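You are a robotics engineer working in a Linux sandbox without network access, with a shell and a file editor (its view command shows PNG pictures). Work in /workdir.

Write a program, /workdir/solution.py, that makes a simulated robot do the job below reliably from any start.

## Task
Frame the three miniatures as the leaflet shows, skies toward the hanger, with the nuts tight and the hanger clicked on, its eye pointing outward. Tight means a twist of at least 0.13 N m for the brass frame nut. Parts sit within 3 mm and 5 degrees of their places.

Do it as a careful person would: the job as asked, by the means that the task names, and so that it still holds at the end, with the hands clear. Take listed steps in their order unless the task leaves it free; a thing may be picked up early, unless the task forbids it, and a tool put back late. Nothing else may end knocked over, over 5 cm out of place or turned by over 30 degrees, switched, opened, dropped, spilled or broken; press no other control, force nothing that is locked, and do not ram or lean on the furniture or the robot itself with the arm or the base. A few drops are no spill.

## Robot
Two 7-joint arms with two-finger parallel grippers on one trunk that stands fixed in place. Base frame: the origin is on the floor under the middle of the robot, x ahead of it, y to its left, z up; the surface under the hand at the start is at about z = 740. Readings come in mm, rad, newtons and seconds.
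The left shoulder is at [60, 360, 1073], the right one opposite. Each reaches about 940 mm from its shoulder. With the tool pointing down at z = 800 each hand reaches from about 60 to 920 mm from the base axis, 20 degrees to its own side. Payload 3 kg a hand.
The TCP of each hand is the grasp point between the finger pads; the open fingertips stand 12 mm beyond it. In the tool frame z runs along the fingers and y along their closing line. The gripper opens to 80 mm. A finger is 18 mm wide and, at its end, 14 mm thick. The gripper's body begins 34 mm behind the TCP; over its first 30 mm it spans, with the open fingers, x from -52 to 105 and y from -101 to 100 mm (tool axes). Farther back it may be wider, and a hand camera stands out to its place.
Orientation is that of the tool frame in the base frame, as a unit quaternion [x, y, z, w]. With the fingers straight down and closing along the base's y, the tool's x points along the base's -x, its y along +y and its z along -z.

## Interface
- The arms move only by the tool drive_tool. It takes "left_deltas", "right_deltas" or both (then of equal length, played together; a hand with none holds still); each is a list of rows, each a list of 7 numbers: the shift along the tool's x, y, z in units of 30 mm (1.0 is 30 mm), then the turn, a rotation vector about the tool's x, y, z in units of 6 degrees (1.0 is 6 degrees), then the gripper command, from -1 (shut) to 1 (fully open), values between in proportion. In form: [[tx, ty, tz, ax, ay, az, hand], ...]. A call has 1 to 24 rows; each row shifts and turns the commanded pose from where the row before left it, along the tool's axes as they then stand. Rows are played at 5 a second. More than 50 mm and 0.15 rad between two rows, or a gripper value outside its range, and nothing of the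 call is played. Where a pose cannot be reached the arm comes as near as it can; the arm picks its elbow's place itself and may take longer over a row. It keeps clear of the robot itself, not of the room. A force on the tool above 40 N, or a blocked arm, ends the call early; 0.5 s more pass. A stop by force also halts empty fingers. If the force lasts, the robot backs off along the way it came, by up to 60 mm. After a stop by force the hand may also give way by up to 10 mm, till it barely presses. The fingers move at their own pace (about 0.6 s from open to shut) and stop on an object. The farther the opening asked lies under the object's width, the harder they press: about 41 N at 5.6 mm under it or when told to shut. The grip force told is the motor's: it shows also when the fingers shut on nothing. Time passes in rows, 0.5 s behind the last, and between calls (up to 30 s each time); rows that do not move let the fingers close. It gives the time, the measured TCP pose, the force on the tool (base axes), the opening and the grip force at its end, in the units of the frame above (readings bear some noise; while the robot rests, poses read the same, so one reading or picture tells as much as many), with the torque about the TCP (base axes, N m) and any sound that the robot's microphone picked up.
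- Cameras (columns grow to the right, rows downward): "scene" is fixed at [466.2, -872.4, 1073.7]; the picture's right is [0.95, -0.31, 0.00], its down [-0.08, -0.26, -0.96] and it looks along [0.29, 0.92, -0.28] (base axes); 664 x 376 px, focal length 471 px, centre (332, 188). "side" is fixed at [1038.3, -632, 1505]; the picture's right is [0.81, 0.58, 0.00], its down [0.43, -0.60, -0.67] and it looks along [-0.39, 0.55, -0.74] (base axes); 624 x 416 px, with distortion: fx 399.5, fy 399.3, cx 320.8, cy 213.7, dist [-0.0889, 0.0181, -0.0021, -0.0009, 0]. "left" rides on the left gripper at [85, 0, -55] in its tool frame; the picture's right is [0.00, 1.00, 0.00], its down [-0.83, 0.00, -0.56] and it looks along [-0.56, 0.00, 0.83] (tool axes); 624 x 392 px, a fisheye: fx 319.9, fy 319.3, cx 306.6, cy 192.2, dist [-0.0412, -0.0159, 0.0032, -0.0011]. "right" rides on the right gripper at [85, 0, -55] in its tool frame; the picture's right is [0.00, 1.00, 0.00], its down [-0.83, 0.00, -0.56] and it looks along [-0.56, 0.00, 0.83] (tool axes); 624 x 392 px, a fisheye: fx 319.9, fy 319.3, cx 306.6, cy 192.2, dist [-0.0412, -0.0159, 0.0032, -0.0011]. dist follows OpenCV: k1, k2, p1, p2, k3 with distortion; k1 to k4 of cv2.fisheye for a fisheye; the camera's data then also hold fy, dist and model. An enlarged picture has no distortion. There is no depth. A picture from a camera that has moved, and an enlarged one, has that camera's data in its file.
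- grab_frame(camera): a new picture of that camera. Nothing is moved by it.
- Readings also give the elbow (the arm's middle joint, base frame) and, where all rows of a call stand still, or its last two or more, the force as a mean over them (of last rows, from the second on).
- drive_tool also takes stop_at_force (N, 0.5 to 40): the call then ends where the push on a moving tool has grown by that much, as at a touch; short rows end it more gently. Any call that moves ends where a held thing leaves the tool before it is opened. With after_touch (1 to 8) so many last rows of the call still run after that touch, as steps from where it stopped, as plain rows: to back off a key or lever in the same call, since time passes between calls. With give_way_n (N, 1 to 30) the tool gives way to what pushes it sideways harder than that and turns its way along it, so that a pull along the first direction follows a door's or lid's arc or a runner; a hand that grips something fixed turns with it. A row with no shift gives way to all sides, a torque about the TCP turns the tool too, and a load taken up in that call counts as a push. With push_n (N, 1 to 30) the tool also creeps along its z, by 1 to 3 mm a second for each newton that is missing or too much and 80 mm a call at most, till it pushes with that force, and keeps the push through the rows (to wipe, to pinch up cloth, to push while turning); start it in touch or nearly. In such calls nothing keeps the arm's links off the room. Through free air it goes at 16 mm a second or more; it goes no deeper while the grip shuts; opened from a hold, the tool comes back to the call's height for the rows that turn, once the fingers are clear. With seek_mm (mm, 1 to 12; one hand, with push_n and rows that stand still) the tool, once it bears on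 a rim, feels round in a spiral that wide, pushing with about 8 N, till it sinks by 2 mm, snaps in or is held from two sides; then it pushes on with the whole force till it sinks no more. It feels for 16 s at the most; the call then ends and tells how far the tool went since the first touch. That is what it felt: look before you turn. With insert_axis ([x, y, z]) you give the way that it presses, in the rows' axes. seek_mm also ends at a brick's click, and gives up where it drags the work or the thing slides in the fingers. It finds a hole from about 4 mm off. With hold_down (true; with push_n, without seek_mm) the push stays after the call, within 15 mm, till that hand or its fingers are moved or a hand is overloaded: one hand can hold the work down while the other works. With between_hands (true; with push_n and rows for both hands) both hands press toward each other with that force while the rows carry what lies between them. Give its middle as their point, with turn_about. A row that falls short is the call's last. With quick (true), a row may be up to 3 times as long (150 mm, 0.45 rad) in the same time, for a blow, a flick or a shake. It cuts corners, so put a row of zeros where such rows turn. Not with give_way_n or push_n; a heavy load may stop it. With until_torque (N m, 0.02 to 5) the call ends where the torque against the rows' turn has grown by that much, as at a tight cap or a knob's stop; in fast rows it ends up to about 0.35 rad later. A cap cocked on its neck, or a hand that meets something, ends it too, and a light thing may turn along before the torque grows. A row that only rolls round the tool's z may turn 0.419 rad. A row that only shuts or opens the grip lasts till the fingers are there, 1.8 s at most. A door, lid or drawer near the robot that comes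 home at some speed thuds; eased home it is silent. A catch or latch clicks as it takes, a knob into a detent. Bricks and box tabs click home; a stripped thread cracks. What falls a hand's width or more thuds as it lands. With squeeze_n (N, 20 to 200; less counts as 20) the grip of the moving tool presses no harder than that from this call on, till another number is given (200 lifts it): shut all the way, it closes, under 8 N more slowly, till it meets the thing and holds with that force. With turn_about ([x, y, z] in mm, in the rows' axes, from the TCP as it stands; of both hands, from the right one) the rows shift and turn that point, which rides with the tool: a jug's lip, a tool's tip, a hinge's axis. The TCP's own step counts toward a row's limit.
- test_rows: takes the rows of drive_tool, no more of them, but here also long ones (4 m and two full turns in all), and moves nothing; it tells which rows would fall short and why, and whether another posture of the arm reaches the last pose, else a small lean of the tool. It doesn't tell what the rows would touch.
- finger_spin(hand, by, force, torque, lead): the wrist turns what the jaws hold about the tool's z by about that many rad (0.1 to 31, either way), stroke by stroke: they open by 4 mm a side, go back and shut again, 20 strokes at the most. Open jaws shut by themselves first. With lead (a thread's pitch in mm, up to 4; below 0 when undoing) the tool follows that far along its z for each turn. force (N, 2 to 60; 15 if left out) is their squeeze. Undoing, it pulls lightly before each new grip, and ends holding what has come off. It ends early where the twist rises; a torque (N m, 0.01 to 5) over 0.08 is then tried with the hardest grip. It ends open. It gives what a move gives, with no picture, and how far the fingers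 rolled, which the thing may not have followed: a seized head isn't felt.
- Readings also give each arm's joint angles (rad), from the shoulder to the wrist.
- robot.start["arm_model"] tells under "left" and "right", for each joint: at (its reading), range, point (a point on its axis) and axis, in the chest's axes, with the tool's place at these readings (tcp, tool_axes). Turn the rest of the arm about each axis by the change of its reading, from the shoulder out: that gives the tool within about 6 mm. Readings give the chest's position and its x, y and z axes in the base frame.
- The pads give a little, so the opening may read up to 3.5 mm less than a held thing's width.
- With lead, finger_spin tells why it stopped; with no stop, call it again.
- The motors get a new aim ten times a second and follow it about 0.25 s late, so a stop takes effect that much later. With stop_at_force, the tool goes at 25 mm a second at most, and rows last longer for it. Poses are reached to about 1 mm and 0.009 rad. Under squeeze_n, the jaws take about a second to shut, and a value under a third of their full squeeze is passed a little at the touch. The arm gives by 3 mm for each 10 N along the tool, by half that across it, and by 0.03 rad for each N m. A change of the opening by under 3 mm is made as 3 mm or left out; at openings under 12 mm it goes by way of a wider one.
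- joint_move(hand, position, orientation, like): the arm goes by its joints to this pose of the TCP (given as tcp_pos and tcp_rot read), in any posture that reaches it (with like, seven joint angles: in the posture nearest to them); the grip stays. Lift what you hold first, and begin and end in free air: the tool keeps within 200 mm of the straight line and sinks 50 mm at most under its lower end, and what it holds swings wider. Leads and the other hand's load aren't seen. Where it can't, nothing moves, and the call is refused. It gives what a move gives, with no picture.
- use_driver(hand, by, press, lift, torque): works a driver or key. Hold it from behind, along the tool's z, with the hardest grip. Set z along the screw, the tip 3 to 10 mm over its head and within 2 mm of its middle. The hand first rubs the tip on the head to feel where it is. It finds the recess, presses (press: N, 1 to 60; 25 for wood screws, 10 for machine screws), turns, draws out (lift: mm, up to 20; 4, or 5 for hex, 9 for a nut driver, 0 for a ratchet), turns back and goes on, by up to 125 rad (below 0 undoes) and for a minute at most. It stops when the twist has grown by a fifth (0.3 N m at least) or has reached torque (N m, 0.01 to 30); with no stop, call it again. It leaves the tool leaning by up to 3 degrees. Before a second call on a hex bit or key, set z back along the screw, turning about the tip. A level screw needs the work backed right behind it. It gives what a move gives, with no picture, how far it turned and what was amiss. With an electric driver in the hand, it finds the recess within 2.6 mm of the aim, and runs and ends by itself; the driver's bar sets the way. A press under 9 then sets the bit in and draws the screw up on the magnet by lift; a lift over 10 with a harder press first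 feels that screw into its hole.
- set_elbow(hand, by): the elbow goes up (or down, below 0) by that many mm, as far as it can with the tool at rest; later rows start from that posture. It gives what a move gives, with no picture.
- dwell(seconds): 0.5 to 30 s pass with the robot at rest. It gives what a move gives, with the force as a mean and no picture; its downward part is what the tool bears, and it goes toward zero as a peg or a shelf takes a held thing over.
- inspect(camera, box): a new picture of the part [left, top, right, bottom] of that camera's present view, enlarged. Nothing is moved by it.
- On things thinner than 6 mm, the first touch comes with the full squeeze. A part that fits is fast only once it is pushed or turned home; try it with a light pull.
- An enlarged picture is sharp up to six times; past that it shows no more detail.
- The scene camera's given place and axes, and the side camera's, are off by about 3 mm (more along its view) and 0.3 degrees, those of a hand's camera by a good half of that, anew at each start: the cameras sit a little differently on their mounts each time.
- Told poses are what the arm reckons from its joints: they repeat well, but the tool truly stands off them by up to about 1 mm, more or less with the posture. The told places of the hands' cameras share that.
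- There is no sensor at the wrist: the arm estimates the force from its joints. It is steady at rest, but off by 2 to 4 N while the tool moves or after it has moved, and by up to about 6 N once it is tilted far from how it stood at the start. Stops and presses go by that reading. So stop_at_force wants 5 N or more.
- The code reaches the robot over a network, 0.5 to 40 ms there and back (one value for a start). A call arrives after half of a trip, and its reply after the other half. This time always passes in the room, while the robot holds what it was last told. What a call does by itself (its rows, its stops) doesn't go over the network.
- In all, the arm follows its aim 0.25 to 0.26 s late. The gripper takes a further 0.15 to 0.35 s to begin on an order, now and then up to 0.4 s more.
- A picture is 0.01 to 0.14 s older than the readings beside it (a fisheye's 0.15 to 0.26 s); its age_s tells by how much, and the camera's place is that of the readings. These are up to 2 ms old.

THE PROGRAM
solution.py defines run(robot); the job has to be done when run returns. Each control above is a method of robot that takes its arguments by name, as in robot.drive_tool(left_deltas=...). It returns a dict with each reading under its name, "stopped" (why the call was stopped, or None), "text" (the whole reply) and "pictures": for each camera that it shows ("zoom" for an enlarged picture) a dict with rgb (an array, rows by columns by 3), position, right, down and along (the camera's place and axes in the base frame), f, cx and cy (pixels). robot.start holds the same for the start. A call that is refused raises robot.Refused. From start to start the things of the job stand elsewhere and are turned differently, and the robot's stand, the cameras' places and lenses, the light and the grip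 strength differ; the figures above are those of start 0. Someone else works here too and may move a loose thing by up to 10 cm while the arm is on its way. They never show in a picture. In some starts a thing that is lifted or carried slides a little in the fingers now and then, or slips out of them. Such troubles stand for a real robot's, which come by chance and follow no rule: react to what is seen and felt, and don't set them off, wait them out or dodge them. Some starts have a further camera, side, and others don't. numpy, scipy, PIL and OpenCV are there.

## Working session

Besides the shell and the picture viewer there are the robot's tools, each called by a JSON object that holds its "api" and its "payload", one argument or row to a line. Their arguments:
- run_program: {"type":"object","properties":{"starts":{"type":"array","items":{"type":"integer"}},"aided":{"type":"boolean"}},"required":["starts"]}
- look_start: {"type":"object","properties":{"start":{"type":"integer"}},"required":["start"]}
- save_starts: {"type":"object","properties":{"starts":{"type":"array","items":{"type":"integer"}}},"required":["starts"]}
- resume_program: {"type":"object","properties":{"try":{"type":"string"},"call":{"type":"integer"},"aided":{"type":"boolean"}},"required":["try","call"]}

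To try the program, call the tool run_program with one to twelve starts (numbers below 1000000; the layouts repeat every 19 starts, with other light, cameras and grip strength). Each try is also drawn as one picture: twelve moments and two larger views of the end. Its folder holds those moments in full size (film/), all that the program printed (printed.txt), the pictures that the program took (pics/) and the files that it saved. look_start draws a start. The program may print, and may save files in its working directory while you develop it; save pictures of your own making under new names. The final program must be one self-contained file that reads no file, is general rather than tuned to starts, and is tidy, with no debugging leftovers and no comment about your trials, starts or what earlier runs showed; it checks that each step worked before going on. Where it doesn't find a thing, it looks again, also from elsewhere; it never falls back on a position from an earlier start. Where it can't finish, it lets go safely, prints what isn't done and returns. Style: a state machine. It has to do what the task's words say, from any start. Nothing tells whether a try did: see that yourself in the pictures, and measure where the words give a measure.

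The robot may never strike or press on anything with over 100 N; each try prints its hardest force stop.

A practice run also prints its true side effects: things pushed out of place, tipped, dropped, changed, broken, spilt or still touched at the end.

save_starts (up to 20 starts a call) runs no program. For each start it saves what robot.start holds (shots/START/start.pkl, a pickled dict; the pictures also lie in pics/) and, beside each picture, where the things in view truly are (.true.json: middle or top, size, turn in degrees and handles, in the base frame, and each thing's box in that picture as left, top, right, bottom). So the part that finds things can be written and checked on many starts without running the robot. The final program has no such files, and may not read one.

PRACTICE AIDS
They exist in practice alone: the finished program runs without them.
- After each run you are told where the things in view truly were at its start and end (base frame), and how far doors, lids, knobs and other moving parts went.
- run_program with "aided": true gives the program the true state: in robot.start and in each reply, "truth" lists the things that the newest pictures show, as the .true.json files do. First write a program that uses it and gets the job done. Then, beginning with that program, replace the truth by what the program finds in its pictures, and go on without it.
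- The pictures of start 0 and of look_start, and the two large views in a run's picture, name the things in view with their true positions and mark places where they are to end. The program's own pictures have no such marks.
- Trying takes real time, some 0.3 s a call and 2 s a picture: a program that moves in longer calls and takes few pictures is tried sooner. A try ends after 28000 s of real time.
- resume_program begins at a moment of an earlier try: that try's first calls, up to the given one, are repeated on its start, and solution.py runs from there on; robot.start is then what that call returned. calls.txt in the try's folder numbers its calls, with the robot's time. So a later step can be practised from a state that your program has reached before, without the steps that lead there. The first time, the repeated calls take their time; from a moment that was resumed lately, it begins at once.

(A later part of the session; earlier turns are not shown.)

View /workdir/dev/m_side0.png

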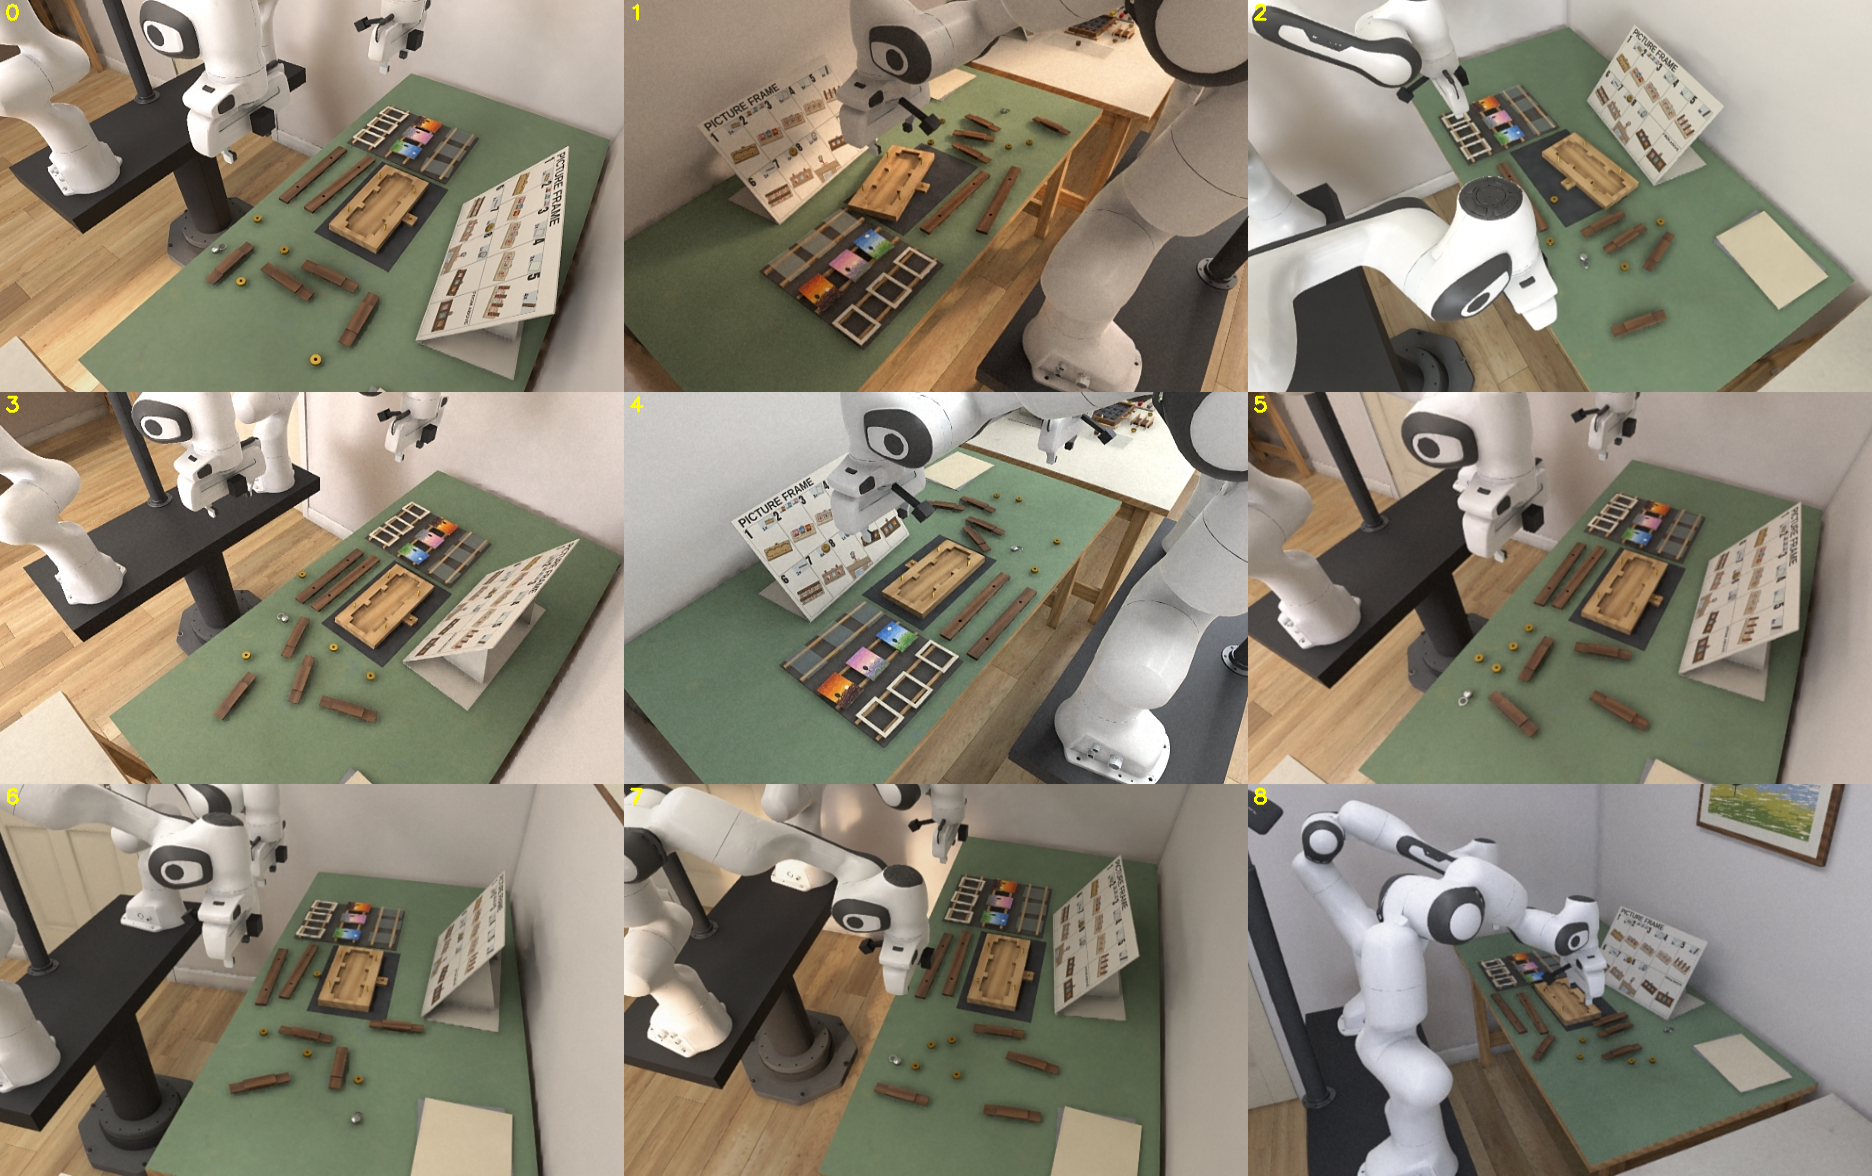

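View /workdir/dev/m_side1.png

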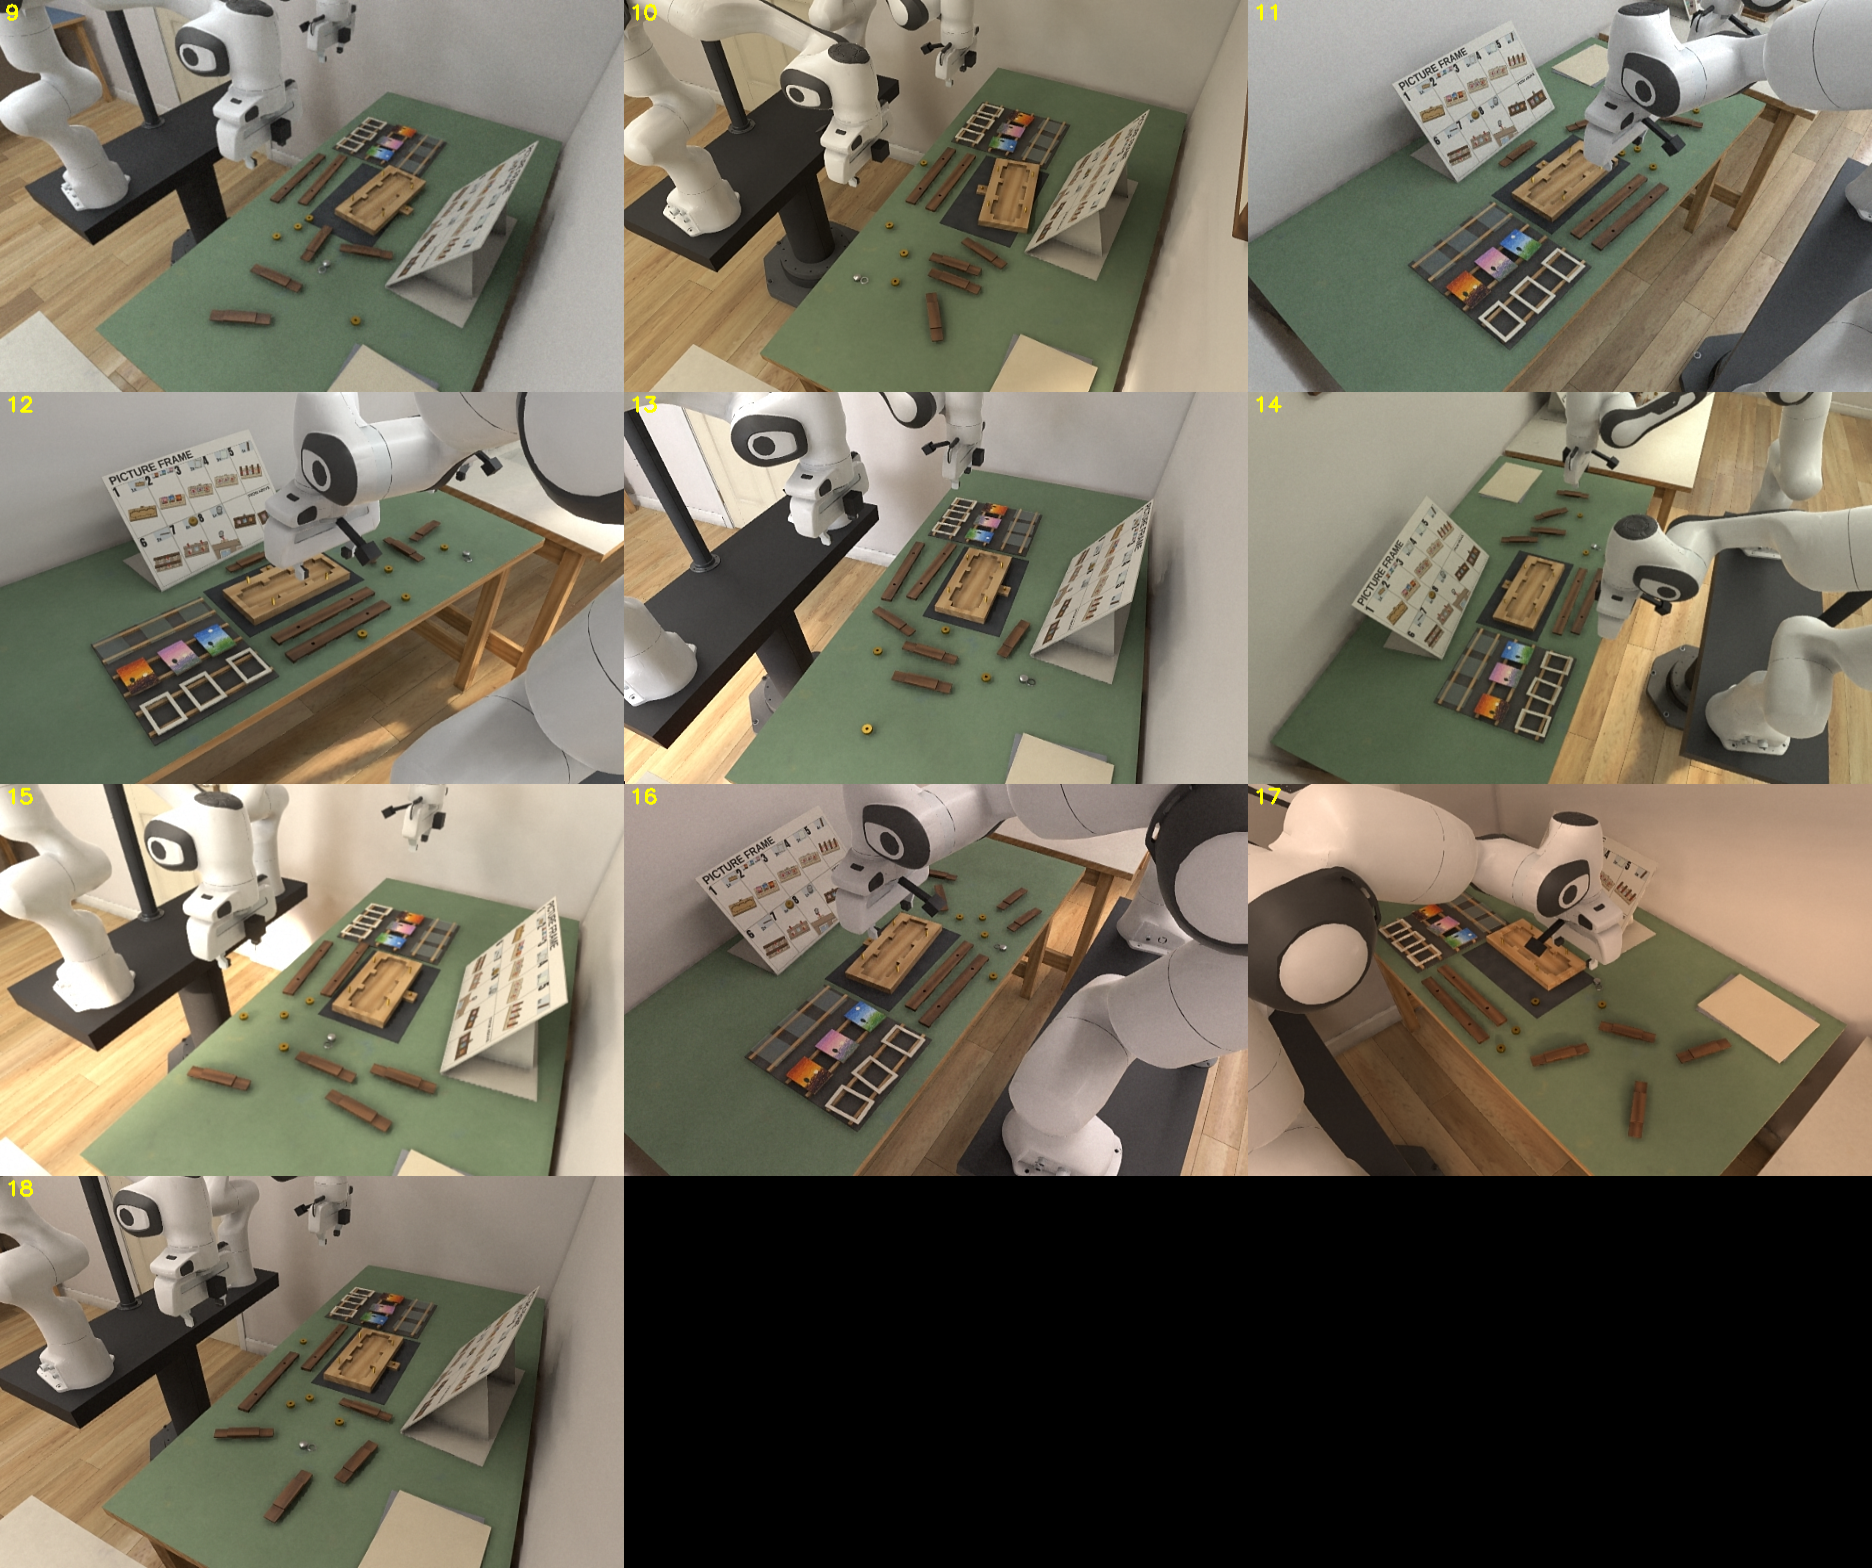

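View /workdir/dev/m_scene0.png

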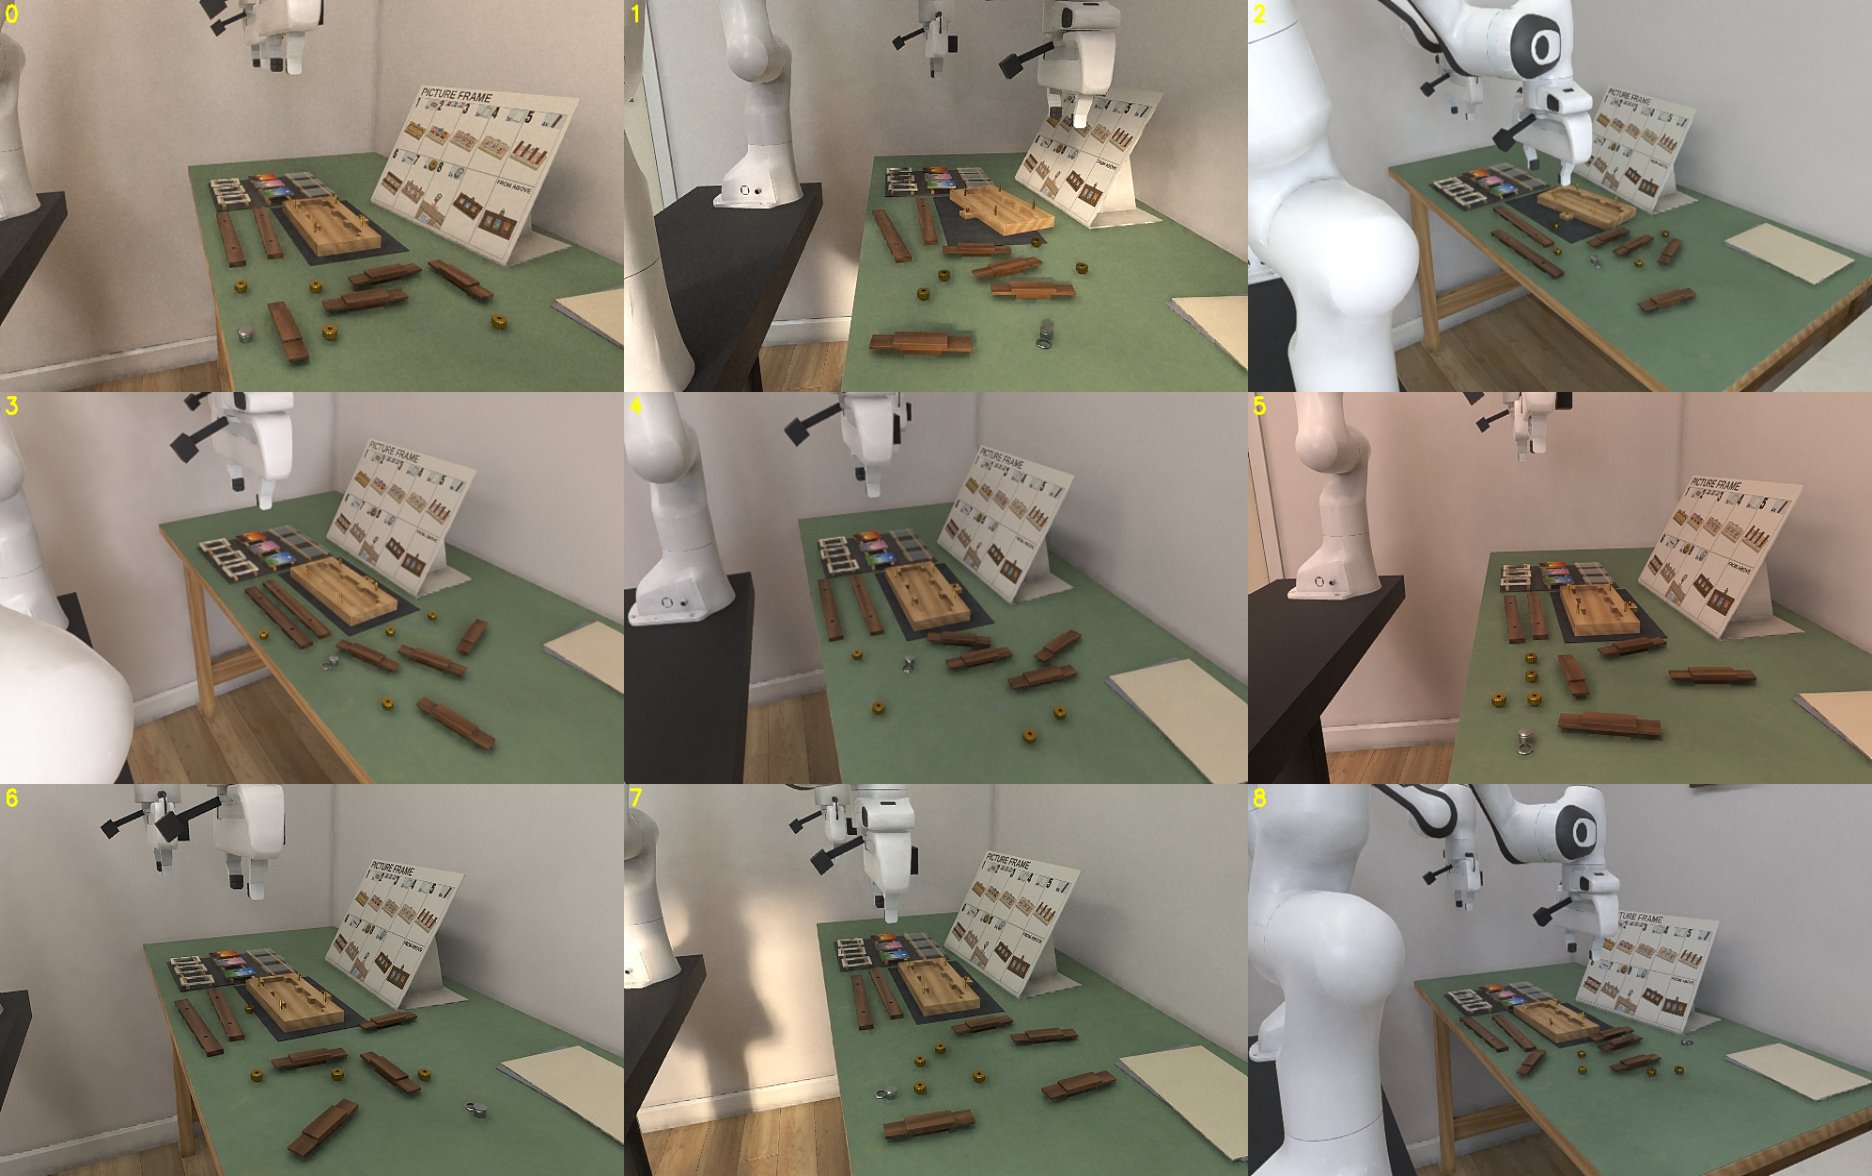

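```bash
cd /workdir && cat > dev/base.py <<'E'
import numpy as np, cv2, pickle, time
from scipy.spatial.transform import Rotation as Rot

def down(yaw, tilt=0.0):
    """fingers down; yaw 0: tool x along base -x; tilt (deg) about tool y"""
    return Rot.from_euler('z', yaw, degrees=True) * Rot.from_quat([0, 1, 0, 0]) * Rot.from_euler('y', tilt, degrees=True)

class B:
    def __init__(s, robot):
        s.r = robot; s.last = dict(robot.start); s.g = {'left': 1.0, 'right': 1.0}; s.n = 0
    def upd(s, rep):
        s.last.update(rep); return rep
    def pose(s, h):
        return np.array(s.last[h + '_tcp_pos'], float), Rot.from_quat(s.last[h + '_tcp_rot'])
    def rows(s, h, p, R, step=40., ang=0.13, g=None):
        p0, R0 = s.pose(h)
        p = np.array(p, float)
        if R is None: R = R0
        rv = (R0.inv() * R).as_rotvec()
        n = max(1, int(np.ceil(np.linalg.norm(p - p0) / step)), int(np.ceil(np.linalg.norm(rv) / ang)))
        if g is not None: s.g[h] = g / 40. - 1
        out = []
        for i in range(n):
            Ri = R0 * Rot.from_rotvec(rv * i / n)
            out.append([*(Ri.inv().apply((p - p0) / n) / 30), *(np.degrees(rv / n) / 6), s.g[h]])
        return [[float(v) for v in r] for r in out]
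    def go(s, h, p, R=None, step=40., g=None, **kw):
        rows = s.rows(h, p, R, step, g=g)
        for i in range(0, len(rows), 24):
            rep = s.upd(s.r.drive_tool(**{h + '_deltas': rows[i:i + 24]}, **kw))
            if rep['stopped']: print('STOPPED', rep['stopped']); break
        return rep
    def grip(s, h, g, **kw):
        s.g[h] = g / 40. - 1
        return s.upd(s.r.drive_tool(**{h + '_deltas': [[0, 0, 0, 0, 0, 0, s.g[h]]]}, **kw))
    def save(s, name, pic, rep=None):
        d = dict(pic); d['last'] = {k: v for k, v in s.last.items() if k not in ('pictures', 'text', 'arm_model')}
        pickle.dump(d, open(name + '.pkl', 'wb')); cv2.imwrite(name + '.png', pic['rgb'][..., ::-1])
    def shot(s, cam, name):
        rep = s.upd(s.r.grab_frame(camera=cam)); s.save(name, rep['pictures'][cam]); return rep['pictures'][cam]
    def zoom(s, cam, box, name):
        rep = s.upd(s.r.inspect(camera=cam, box=[int(v) for v in box])); s.save(name, rep['pictures']['zoom']); return rep['pictures']['zoom']
    def st(s, h, tag=''):
        l = s.last
        print(tag, 't', l['time'], l[h + '_tcp_pos'], np.round((s.pose(h)[1] * down(0).inv()).as_euler('xyz', degrees=True), 2), 'F', l[h + '_ft_force'], 'T', l[h + '_torque'], 'gap', l[h + '_finger_gap'], l[h + '_gripper_force'], l['stopped'])
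E
cat > dev/e1.py <<'E'
def run(robot):
    import os, sys
    print(os.getcwd(), sys.version, [a for a in dir(robot) if not a.startswith('_')])
    b = B(robot)
    print(robot.start.get('truth'))
    t=time.time(); p = b.zoom('scene', [385, 70, 625, 265], 'z_scene'); print('dt',time.time()-t)
    print({k: (v if k != 'rgb' else v.shape) for k, v in p.items()}); print(b.last['text'])
    t=time.time(); rep = b.go('left', [600, 420, 1060], down(0)); print('dt',time.time()-t)
    print(rep['text']); print(rep.keys(), rep['pictures'].keys())
    rep = b.go('right', [800, -80, 1020], down(0, -25))
    print(rep['text'])
    t=time.time(); b.shot('right', 'leaf'); print('dt',time.time()-t)
    print(b.last['text'])
    for i, (x, y) in enumerate([(120, 20), (300, 20), (120, 150), (300, 150)]):
        p = b.zoom('right', [x, y, x + 210, y + 150], f'leafz{i}')
    print({k: (v if k != 'rgb' else v.shape) for k, v in p.items()}); print(b.last['text'])
    b.go('right', [830, 0, 950], down(0, 34)); b.st('right')
    b.shot('right', 'frame')
    p=b.zoom('right', [110, 60, 510, 330], 'framez')
    print({k: (v if k != 'rgb' else v.shape) for k, v in p.items()}); print(b.last['text'])
    print(b.last.get('truth'))
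E
cat dev/base.py dev/e1.py > solution.py
```

```text
(no output)
```

{"api": "run_program", "payload": {
  "starts": [0],
  "aided": true
}}

```text
start 0: the program ran to its end; ended at 6 s after 11 calls; force stops 0; side effects: none; picture: runs/002_start0/film.png
truly, at the start (base frame, mm): frame back middle [790.0, 0.0, 763.0], turned -90.0 degrees; pink dawn miniature middle [717.0, 325.0, 754.0], turned -89.0 degrees; cream spacer middle [602.0, 388.0, 754.0], turned -93.0 degrees; clear pane middle [827.0, 398.0, 753.0], turned -90.0 degrees; blue noon miniature middle [720.0, 241.0, 754.0], turned -87.0 degrees; cream spacer middle [603.0, 310.0, 754.0], turned -90.0 degrees; clear pane middle [829.0, 312.0, 753.0], turned -89.0 degrees; orange dusk miniature middle [715.0, 398.0, 754.0], turned -90.0 degrees; cream spacer middle [603.0, 228.0, 754.0], turned -92.0 degrees; clear pane middle [829.0, 220.0, 753.0], turned -83.0 degrees; short frame bar middle [792.0, -253.0, 748.0], turned -85.0 degrees; short frame bar middle [901.0, -304.0, 748.0], turned 5.0 degrees; short frame bar middle [725.0, -318.0, 748.0], turned -92.0 degrees; short frame bar middle [592.0, -352.0, 748.0], turned 179.0 degrees; long frame rail middle [562.0, 10.0, 745.0], turned -91.0 degrees; long frame rail middle [643.0, 20.0, 745.0], turned -95.0 degrees
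truly, at the end (base frame, mm): frame back middle [790.0, 0.0, 763.0], turned -90.0 degrees; pink dawn miniature middle [717.0, 325.0, 754.0], turned -89.0 degrees; cream spacer middle [602.0, 388.0, 754.0], turned -93.0 degrees; clear pane middle [827.0, 398.0, 753.0], turned -90.0 degrees; blue noon miniature middle [720.0, 241.0, 754.0], turned -87.0 degrees; cream spacer middle [603.0, 310.0, 754.0], turned -90.0 degrees; clear pane middle [829.0, 312.0, 753.0], turned -89.0 degrees; orange dusk miniature middle [715.0, 398.0, 754.0], turned -90.0 degrees; cream spacer middle [603.0, 228.0, 754.0], turned -92.0 degrees; clear pane middle [829.0, 220.0, 753.0], turned -83.0 degrees; short frame bar middle [792.0, -253.0, 748.0], turned -85.0 degrees; short frame bar middle [901.0, -304.0, 748.0], turned 5.0 degrees; short frame bar middle [725.0, -318.0, 748.0], turned -92.0 degrees; short frame bar middle [592.0, -352.0, 748.0], turned 179.0 degrees; long frame rail middle [562.0, 10.0, 745.0], turned -91.0 degrees; long frame rail middle [643.0, 20.0, 745.0], turned -95.0 degrees
e-01, 3.000e-04, 6.214e-01]), 'along': array([ 0.6214,  0.0009, -0.7835]), 'f': 380.4, 'cx': 304.0, 'cy': 306.5, 'age_s': 0.216, 'rgb': (624, 624, 3)}
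1.19 times; it has an f, cx and cy of its own
[{'name': 'frame back', 'centre': [790.0, 0.0, 763.0], 'size': [274.0, 162.0, 42.0], 'yaw': -90.0, 'tilt': 0, 'foot_top_z': [742.0, 784.0]}, {'name': 'pink dawn miniature', 'centre': [717.0, 325.0, 754.0], 'size': [56.0, 80.0, 5.0], 'yaw': -89.0, 'tilt': 0, 'foot_top_z': [752.0, 757.0]}, {'name': 'cream spacer', 'centre': [602.0, 388.0, 754.0], 'size': [56.0, 80.0, 4.0], 'yaw': -93.0, 'tilt': 0, 'foot_top_z': [752.0, 756.0]}, {'name': 'clear pane', 'centre': [827.0, 398.0, 753.0], 'size': [56.0, 80.0, 3.0], 'yaw': -90.0, 'tilt': 0, 'foot_top_z': [752.0, 755.0]}, {'name': 'blue noon miniature', 'centre': [720.0, 241.0, 754.0], 'size': [56.0, 80.0, 5.0], 'yaw': -87.0, 'tilt': 0, 'foot_top_z': [752.0, 757.0]}, {'name': 'cream spacer', 'centre': [603.0, 310.0, 754.0], 'size': [56.0, 80.0, 4.0], 'yaw': -90.0, 'tilt': 0, 'foot_top_z': [752.0, 756.0]}, {'name': 'clear pane', 'centre': [829.0, 312.0, 753.0], 'size': [56.0, 80.0, 3.0], 'yaw': -89.0, 'tilt': 0, 'foot_top_z': [752.0, 755.0]}, {'name': 'orange dusk miniature', 'centre': [715.0, 398.0, 754.0], 'size': [56.0, 80.0, 5.0], 'yaw': -90.0, 'tilt': 0, 'foot_top_z': [752.0, 757.0]}, {'name': 'cream spacer', 'centre': [603.0, 228.0, 754.0], 'size': [56.0, 80.0, 4.0], 'yaw': -92.0, 'tilt': 0, 'foot_top_z': [752.0, 756.0]}, {'name': 'clear pane', 'centre': [829.0, 220.0, 753.0], 'size': [56.0, 80.0, 3.0], 'yaw': -83.0, 'tilt': 0, 'foot_top_z': [752.0, 755.0]}, {'name': 'short frame bar', 'centre': [792.0, -253.0, 748.0], 'size': [26.0, 132.0, 17.0], 'yaw': -85.0, 'tilt': 0, 'foot_top_z': [740.0, 757.0]}, {'name': 'short frame bar', 'centre': [901.0, -304.0, 748.0], 'size': [26.0, 132.0, 17.0], 'yaw': 5.0, 'tilt': 0, 'foot_top_z': [740.0, 757.0]}, {'name': 'short frame bar', 'centre':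 [725.0, -318.0, 748.0], 'size': [26.0, 132.0, 17.0], 'yaw': -92.0, 'tilt': 0, 'foot_top_z': [740.0, 757.0]}, {'name': 'short frame bar', 'centre': [592.0, -352.0, 748.0], 'size': [26.0, 132.0, 17.0], 'yaw': 179.0, 'tilt': 0, 'foot_top_z': [740.0, 757.0]}, {'name': 'long frame rail', 'centre': [562.0, 10.0, 745.0], 'size': [274.0, 30.0, 10.0], 'yaw': -91.0, 'tilt': 0, 'foot_top_z': [740.0, 750.0]}, {'name': 'long frame rail', 'centre': [643.0, 20.0, 745.0], 'size': [274.0, 30.0, 10.0], 'yaw': -95.0, 'tilt': 0, 'foot_top_z': [740.0, 750.0]}]
```

```bash
cd /workdir/runs/002_start0 && ls . pics film && cut -c1-700 printed.txt && cat calls.txt | cut -c1-200
```

```text
.:
calls.txt
film
film.png
frame.pkl
frame.png
framez.pkl
framez.png
leaf.pkl
leaf.png
leafz0.pkl
leafz0.png
leafz1.pkl
leafz1.png
leafz2.pkl
leafz2.png
leafz3.pkl
leafz3.png
pics
printed.txt
solution.py
z_scene.pkl
z_scene.png

film:
00_0s.png
01_0s.png
02_0s.png
03_6s.png
04_6s.png
05_6s.png
06_6s.png
07_6s.png
08_6s.png
09_6s.png
10_6s.png
11_6s.png

pics:
000_left.json
000_left.png
000_right.json
000_right.png
000_scene.json
000_scene.png
000_side.json
000_side.png
001_zoom.json
001_zoom.png
004_right.json
004_right.png
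005_zoom.json
005_zoom.png
006_zoom.json
006_zoom.png
007_zoom.json
007_zoom.png
008_zoom.json
008_zoom.png
011_right.json
011_right.png
012_zoom.json
012_zoom.png
/workdir/runs/002_start0 3.13.15 (main, Aug  5 2026, 12:25:43) [GCC 15.3.0] ['Refused', 'start']
[{'name': 'frame back', 'centre': [790.0, 0.0, 763.0], 'size': [274.0, 162.0, 42.0], 'yaw': -90.0, 'tilt': 0, 'foot_top_z': [742.0, 784.0]}, {'name': 'pink dawn miniature', 'centre': [717.0, 325.0, 754.0], 'size': [56.0, 80.0, 5.0], 'yaw': -89.0, 'tilt': 0, 'foot_top_z': [752.0, 757.0]}, {'name': 'cream spacer', 'centre': [602.0, 388.0, 754.0], 'size': [56.0, 80.0, 4.0], 'yaw': -93.0, 'tilt': 0, 'foot_top_z': [752.0, 756.0]}, {'name': 'clear pane', 'centre': [827.0, 398.0, 753.0], 'size': [56.0, 80.0, 3.0], 'yaw': -90.0, 'tilt': 0, 'foot_top_z': [752.0, 755.0]}, {'name': 'blue noon miniature', 'centre': [720.0, 241.0, 754.0], 'size': [56.0, 80.0, 5.0], 'yaw': -87.0, 'tilt': 0, 'foot_top_z': 
dt 0.6974568367004395
{'position': array([ 466.2, -872.4, 1073.7]), 'right': array([ 0.9521, -0.3057,  0.    ]), 'down': array([-0.0843, -0.2627, -0.9612]), 'along': array([ 0.2938,  0.9152, -0.2759]), 'f': 908.2, 'cx': 23.8, 'cy': 227.5, 'age_s': 0.036, 'rgb': (376, 664, 3)}
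1.93 times; it has an f, cx and cy of its own
dt 0.7164068222045898
time: 2.2
left_tcp_pos: [599.2, 420.2, 1059.7]
left_tcp_rot: [0.001, 1.0, -0.001, 0.0]
left_ft_force: [-0.2, -0.6, 0.5]
left_torque: [-0.05, 0.09, -0.02]
left_finger_gap: 80.1
left_gripper_force: 0.0
left_joint angles: [-0.024, -0.003, -0.087, 2.103, 0.002, 1.042, -0.115]
left_elbow: [140.9, 369.0, 1389.1]
right_tcp_pos: [618.8, -259.0, 1063.7]
right_tcp_rot: [0.0, 1.0, 0.0, 0.0]
right_ft_force: [0.4, 0.5, 0.3]
right_torque: [-0.18, 0.07, 0.08]
right_finger_gap: 80.1
right_gripper_force: 0.0
right_joint angles: [0.094, 0.068, 0.087, 2.004, -0.007, 1.072, 0.185]
right_elbow: [162.2, -343.0, 1383.0]
left joints allow a turn about the tool's z of: [3.491, -2.094]
chest position: [0.1, -0.2, 1072.9]
chest axes: [[1.0, 0.0001, 0.0], [-0.0001, 1.0, 0.0002], [0.0, -0.0002, 1.0]]
dict_keys(['stopped', 'text', 'time', 'left_tcp_pos', 'left_tcp_rot', 'left_ft_force', 'left_torque', 'left_finger_gap', 'left_gripper_force', 'left_joint angles', 'left_elbow', 'right_tcp_pos', 'right_tcp_rot', 'right_ft_force', 'right_torque', 'right_finger_gap', 'right_gripper_force', 'right_joint angles', 'right_elbow', "left joints allow a turn about the tool's z of", 'chest position', 'chest axes', 'truth', 'pictures']) dict_keys([])
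time: 4.1
left_tcp_pos: [599.2, 420.3, 1059.9]
left_tcp_rot: [0.0, 1.0, 0.0, 0.0]
left_ft_force: [0.1, -0.6, 0.2]
left_torque: [-0.02, 0.08, -0.17]
left_finger_gap: 80.1
left_gripper_force: 0.1
left_joint angles: [-0.024, -0.003, -0.086, 2.103, 0.0, 1.042, -0.112]
left_elbow: [140.9, 369.0, 1389.1]
right_tcp_pos: [800.3, -79.4, 1020.8]
right_tcp_rot: [0.003, 0.977, -0.001, 0.214]
right_ft_force: [-0.2, -1.7, -2.4]
right_torque: [0.04, -0.17, -0.07]
right_finger_gap: 80.1
right_gripper_force: 0.1
right_joint angles: [0.337, 0.628, 0.059, 1.419, -0.295, 0.714, 0.571]
right_elbow: [295.9, -272.1, 1280.0]
right joints allow a turn about the tool's z of: [1.92, -4.538]
chest position: [0.0, -0.1, 1072.9]
chest axes: [[1.0, 0.0, 0.0001], [0.0, 1.0, 0.0001], [-0.0001, -0.0001, 1.0]]
dt 1.1087713241577148
taken
{'position': array([ 699.2,  -78.5, 1034.5]), 'right': array([ 6.4e-03,  1.0e+00, -6.0e-04]), 'down': array([ 0.5155, -0.0028,  0.8569]), 'along': array([ 0.8569, -0.0058, -0.5156]), 'f': 754.1, 'cx': 16.0, 'cy': 210.4, 'age_s': 0.218, 'rgb': (624, 624, 3)}
2.36 times; it has an f, cx and cy of its own
 t 5.9 [809.7, -51.8, 994.8] [-0.01 -4.24  0.23] F [-1.4, 0.6, -0.3] T [-0.09, -0.09, 0.09] gap 80.1 0.0 None
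{'position': array([ 720.1,  -52.1, 1043.8]), 'right': array([-8.e-04,  1.e+00,  4.e-04]), 'down': array([7.835e-01, 3.000e-04, 6.214e-01]), 'along': array([ 0.6214,  0.0009, -0.7835]), 'f': 380.4, 'cx': 304.0, 'cy': 306.5, 'age_s': 0.216, 'rgb': (624, 624, 3)}
1.19 times; it has an f, cx and cy of its own
[{'name': 'frame back', 'centre': [790.0, 0.0, 763.0], 'size': [274.0, 162.0, 42.0], 'yaw': -90.0, 'tilt': 0, 'foot_top_z': [742.0, 784.0]}, {'name': 'pink dawn miniature', 'centre': [717.0, 325.0, 754.0], 'size': [56.0, 80.0, 5.0], 'yaw': -89.0, 'tilt': 0, 'foot_top_z': [752.0, 757.0]}, {'name': 'cream spacer', 'centre': [602.0, 388.0, 754.0], 'size': [56.0, 80.0, 4.0], 'yaw': -93.0, 'tilt': 0, 'foot_top_z': [752.0, 756.0]}, {'name': 'clear pane', 'centre': [827.0, 398.0, 753.0], 'size': [56.0, 80.0, 3.0], 'yaw': -90.0, 'tilt': 0, 'foot_top_z': [752.0, 755.0]}, {'name': 'blue noon miniature', 'centre': [720.0, 241.0, 754.0], 'size': [56.0, 80.0, 5.0], 'yaw': -87.0, 'tilt': 0, 'foot_top_z': 
1 0.2 s inspect
2 2.2 s drive_tool
3 4.1 s drive_tool
4 4.1 s grab_frame
5 4.2 s inspect
6 4.3 s inspect
7 4.4 s inspect
8 4.5 s inspect
9 5.9 s drive_tool
10 6.0 s grab_frame
11 6.2 s inspect
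```

View /workdir/runs/002_start0/film.png

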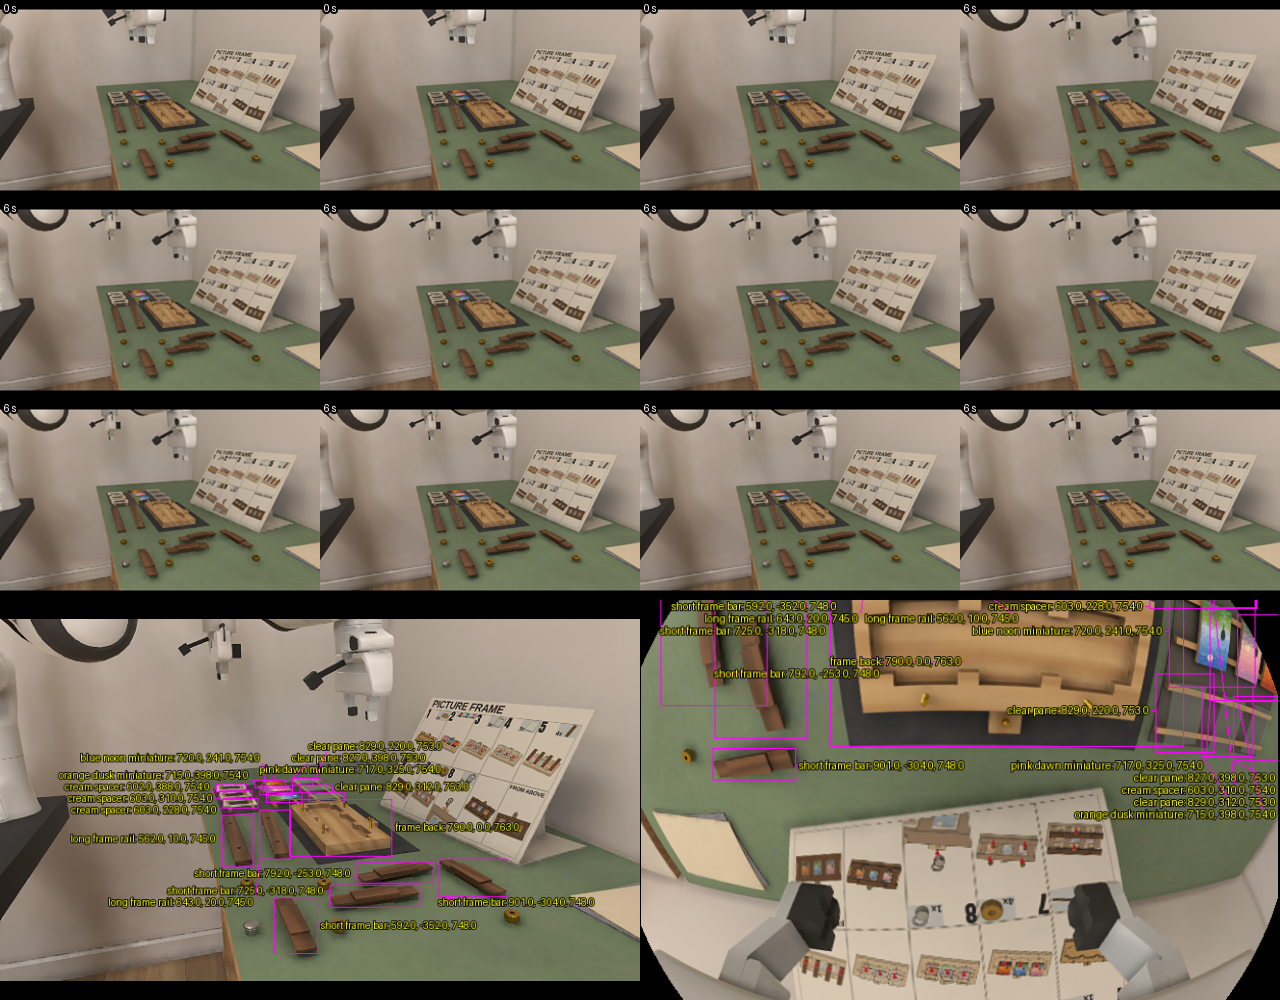

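```bash
cd /workdir/runs/002_start0 && python3 -c "
import cv2,numpy as np
a=[cv2.imread(f'leafz{i}.png') for i in range(4)]
M=np.vstack([np.hstack(a[:2]),np.hstack(a[2:])])[::-1,::-1]
cv2.imwrite('/workdir/dev/v.png',M)
"
```

```text
(no output)
```

View /workdir/dev/v.png

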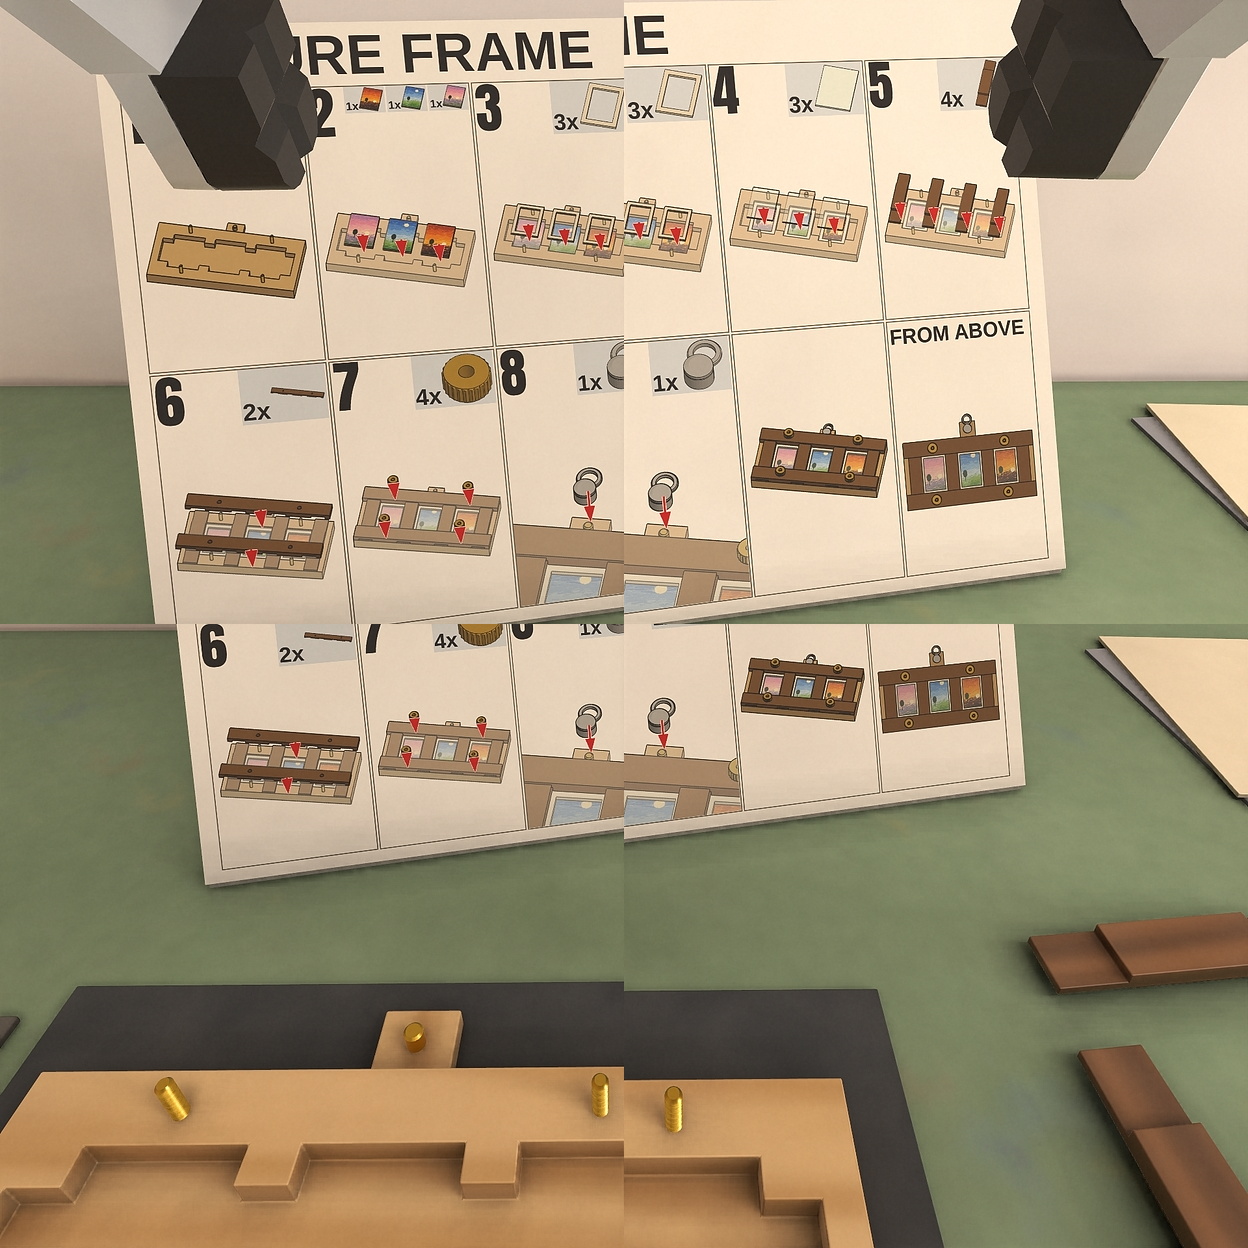

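```bash
cd /workdir && cat >> dev/base.py <<'E'

def project(pic, P):
    P = np.atleast_2d(np.asarray(P, float)) - pic['position']
    x, y, z = P @ pic['right'], P @ pic['down'], P @ pic['along']
    fy = pic.get('fy', pic['f'])
    if pic.get('model') == 'fisheye':
        r = np.hypot(x, y) + 1e-9; th = np.arctan2(r, z); k = pic['dist']
        s = th * (1 + k[0] * th**2 + k[1] * th**4 + k[2] * th**6 + k[3] * th**8) / r
        a, b = x * s, y * s
    else:
        a, b = x / z, y / z
        if pic.get('model') == 'radial':
            k1, k2, p1, p2, k3 = pic['dist']; r2 = a * a + b * b; q = 1 + k1 * r2 + k2 * r2**2 + k3 * r2**3
            a, b = a * q + 2 * p1 * a * b + p2 * (r2 + 2 * a * a), b * q + p1 * (r2 + 2 * b * b) + 2 * p2 * a * b
    return np.stack([pic['f'] * a + pic['cx'], fy * b + pic['cy']], -1)

def backproject(pic, uv, z):
    uv = np.atleast_2d(np.asarray(uv, float))
    d = np.outer((uv[:, 0] - pic['cx']) / pic['f'], pic['right']) + np.outer((uv[:, 1] - pic['cy']) / pic['f'], pic['down']) + pic['along']
    return pic['position'] + d * ((z - pic['position'][2]) / d[:, 2])[:, None]

def cam_now(b, cam):
    p = dict(b.r.start['pictures'][cam])
    if cam in ('left', 'right'):
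        p0, R0 = np.array(b.r.start[cam + '_tcp_pos']), Rot.from_quat(b.r.start[cam + '_tcp_rot'])
        p1, R1 = b.pose(cam); D = R1 * R0.inv()
        p['position'] = p1 + D.apply(p['position'] - p0)
        for k in ('right', 'down', 'along'): p[k] = D.apply(p[k])
    return p

def zoom_at(b, cam, P, rad, name):
    c = cam_now(b, cam); uv = project(c, P)[0]
    r = rad / np.linalg.norm(np.array(P) - c['position']) * c['f']
    H, W = c['rgb'].shape[:2]
    box = [max(0, uv[0] - r), max(0, uv[1] - r), min(W, uv[0] + r), min(H, uv[1] + r)]
    try:
        p = b.zoom(cam, box, name)
        print(name, np.round(box), b.last['text'], p['f'], p['cx'], p['cy'], p['rgb'].shape, np.round(project(p, P)[0]))
        return p
    except b.r.Refused as e:
        print('refused', name, box, e)
E
cat > dev/e2.py <<'E'
def run(robot):
    b = B(robot)
    zoom_at(b, 'scene', [725, -318, 748], 50, 's_bar')
    zoom_at(b, 'scene', [600, -110, 745], 50, 's_rail')
    zoom_at(b, 'scene', [790, -100, 760], 70, 's_frame')
    zoom_at(b, 'scene', [540, -340, 748], 30, 's_hang')
    b.go('left', [660, 310, 930], down(0)); b.st('left')
    b.shot('left', 'racks')
    zoom_at(b, 'left', [717, 325, 757], 130, 'minis')
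    zoom_at(b, 'left', [829, 312, 757], 130, 'panes')
    b.go('left', [560, 310, 930], down(0)); b.st('left')
    zoom_at(b, 'left', [603, 310, 757], 130, 'spacers')
    b.go('left', [829, 312, 820], down(0)); b.st('left')
    zoom_at(b, 'left', [829, 312, 757], 60, 'pane')
    b.go('left', [600, 450, 1000], down(0)); b.st('left')
    b.go('right', [760, 0, 950], down(0)); b.st('right')
    b.shot('right', 'frame')
    zoom_at(b, 'right', [790, 0, 765], 140, 'frameA')
    b.go('right', [790, -70, 850], down(0)); b.st('right')
    zoom_at(b, 'right', [790, -70, 765], 85, 'frameB')
    b.go('right', [790, -100, 880], down(90)); b.st('right')
    zoom_at(b, 'right', [790, -70, 765], 95, 'frameC')
    zoom_at(b, 'right', [870, 0, 765], 30, 'tabC')
    b.go('right', [540, -340, 880], down(0)); b.st('right')
    b.go('right', [530, -340, 800], down(0)); b.st('right')
    b.shot('right', 'hang')
    zoom_at(b, 'right', [535, -340, 748], 35, 'hangA')
    b.go('right', [530, -213, 800], down(0)); b.st('right')
    zoom_at(b, 'right', [552, -213, 748], 25, 'nutA')
    b.go('right', [560, 0, 900], down(0)); b.st('right')
    zoom_at(b, 'right', [600, 0, 748], 150, 'railsA')
    b.go('right', [480, 0, 800], down(0,-30)); b.st('right')
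    zoom_at(b, 'right', [560, 0, 748], 150, 'railsB')
    b.go('right', [500, -200, 900], down(0)); b.st('right')
E
cat dev/base.py dev/e2.py > solution.py
```

```text
(no output)
```

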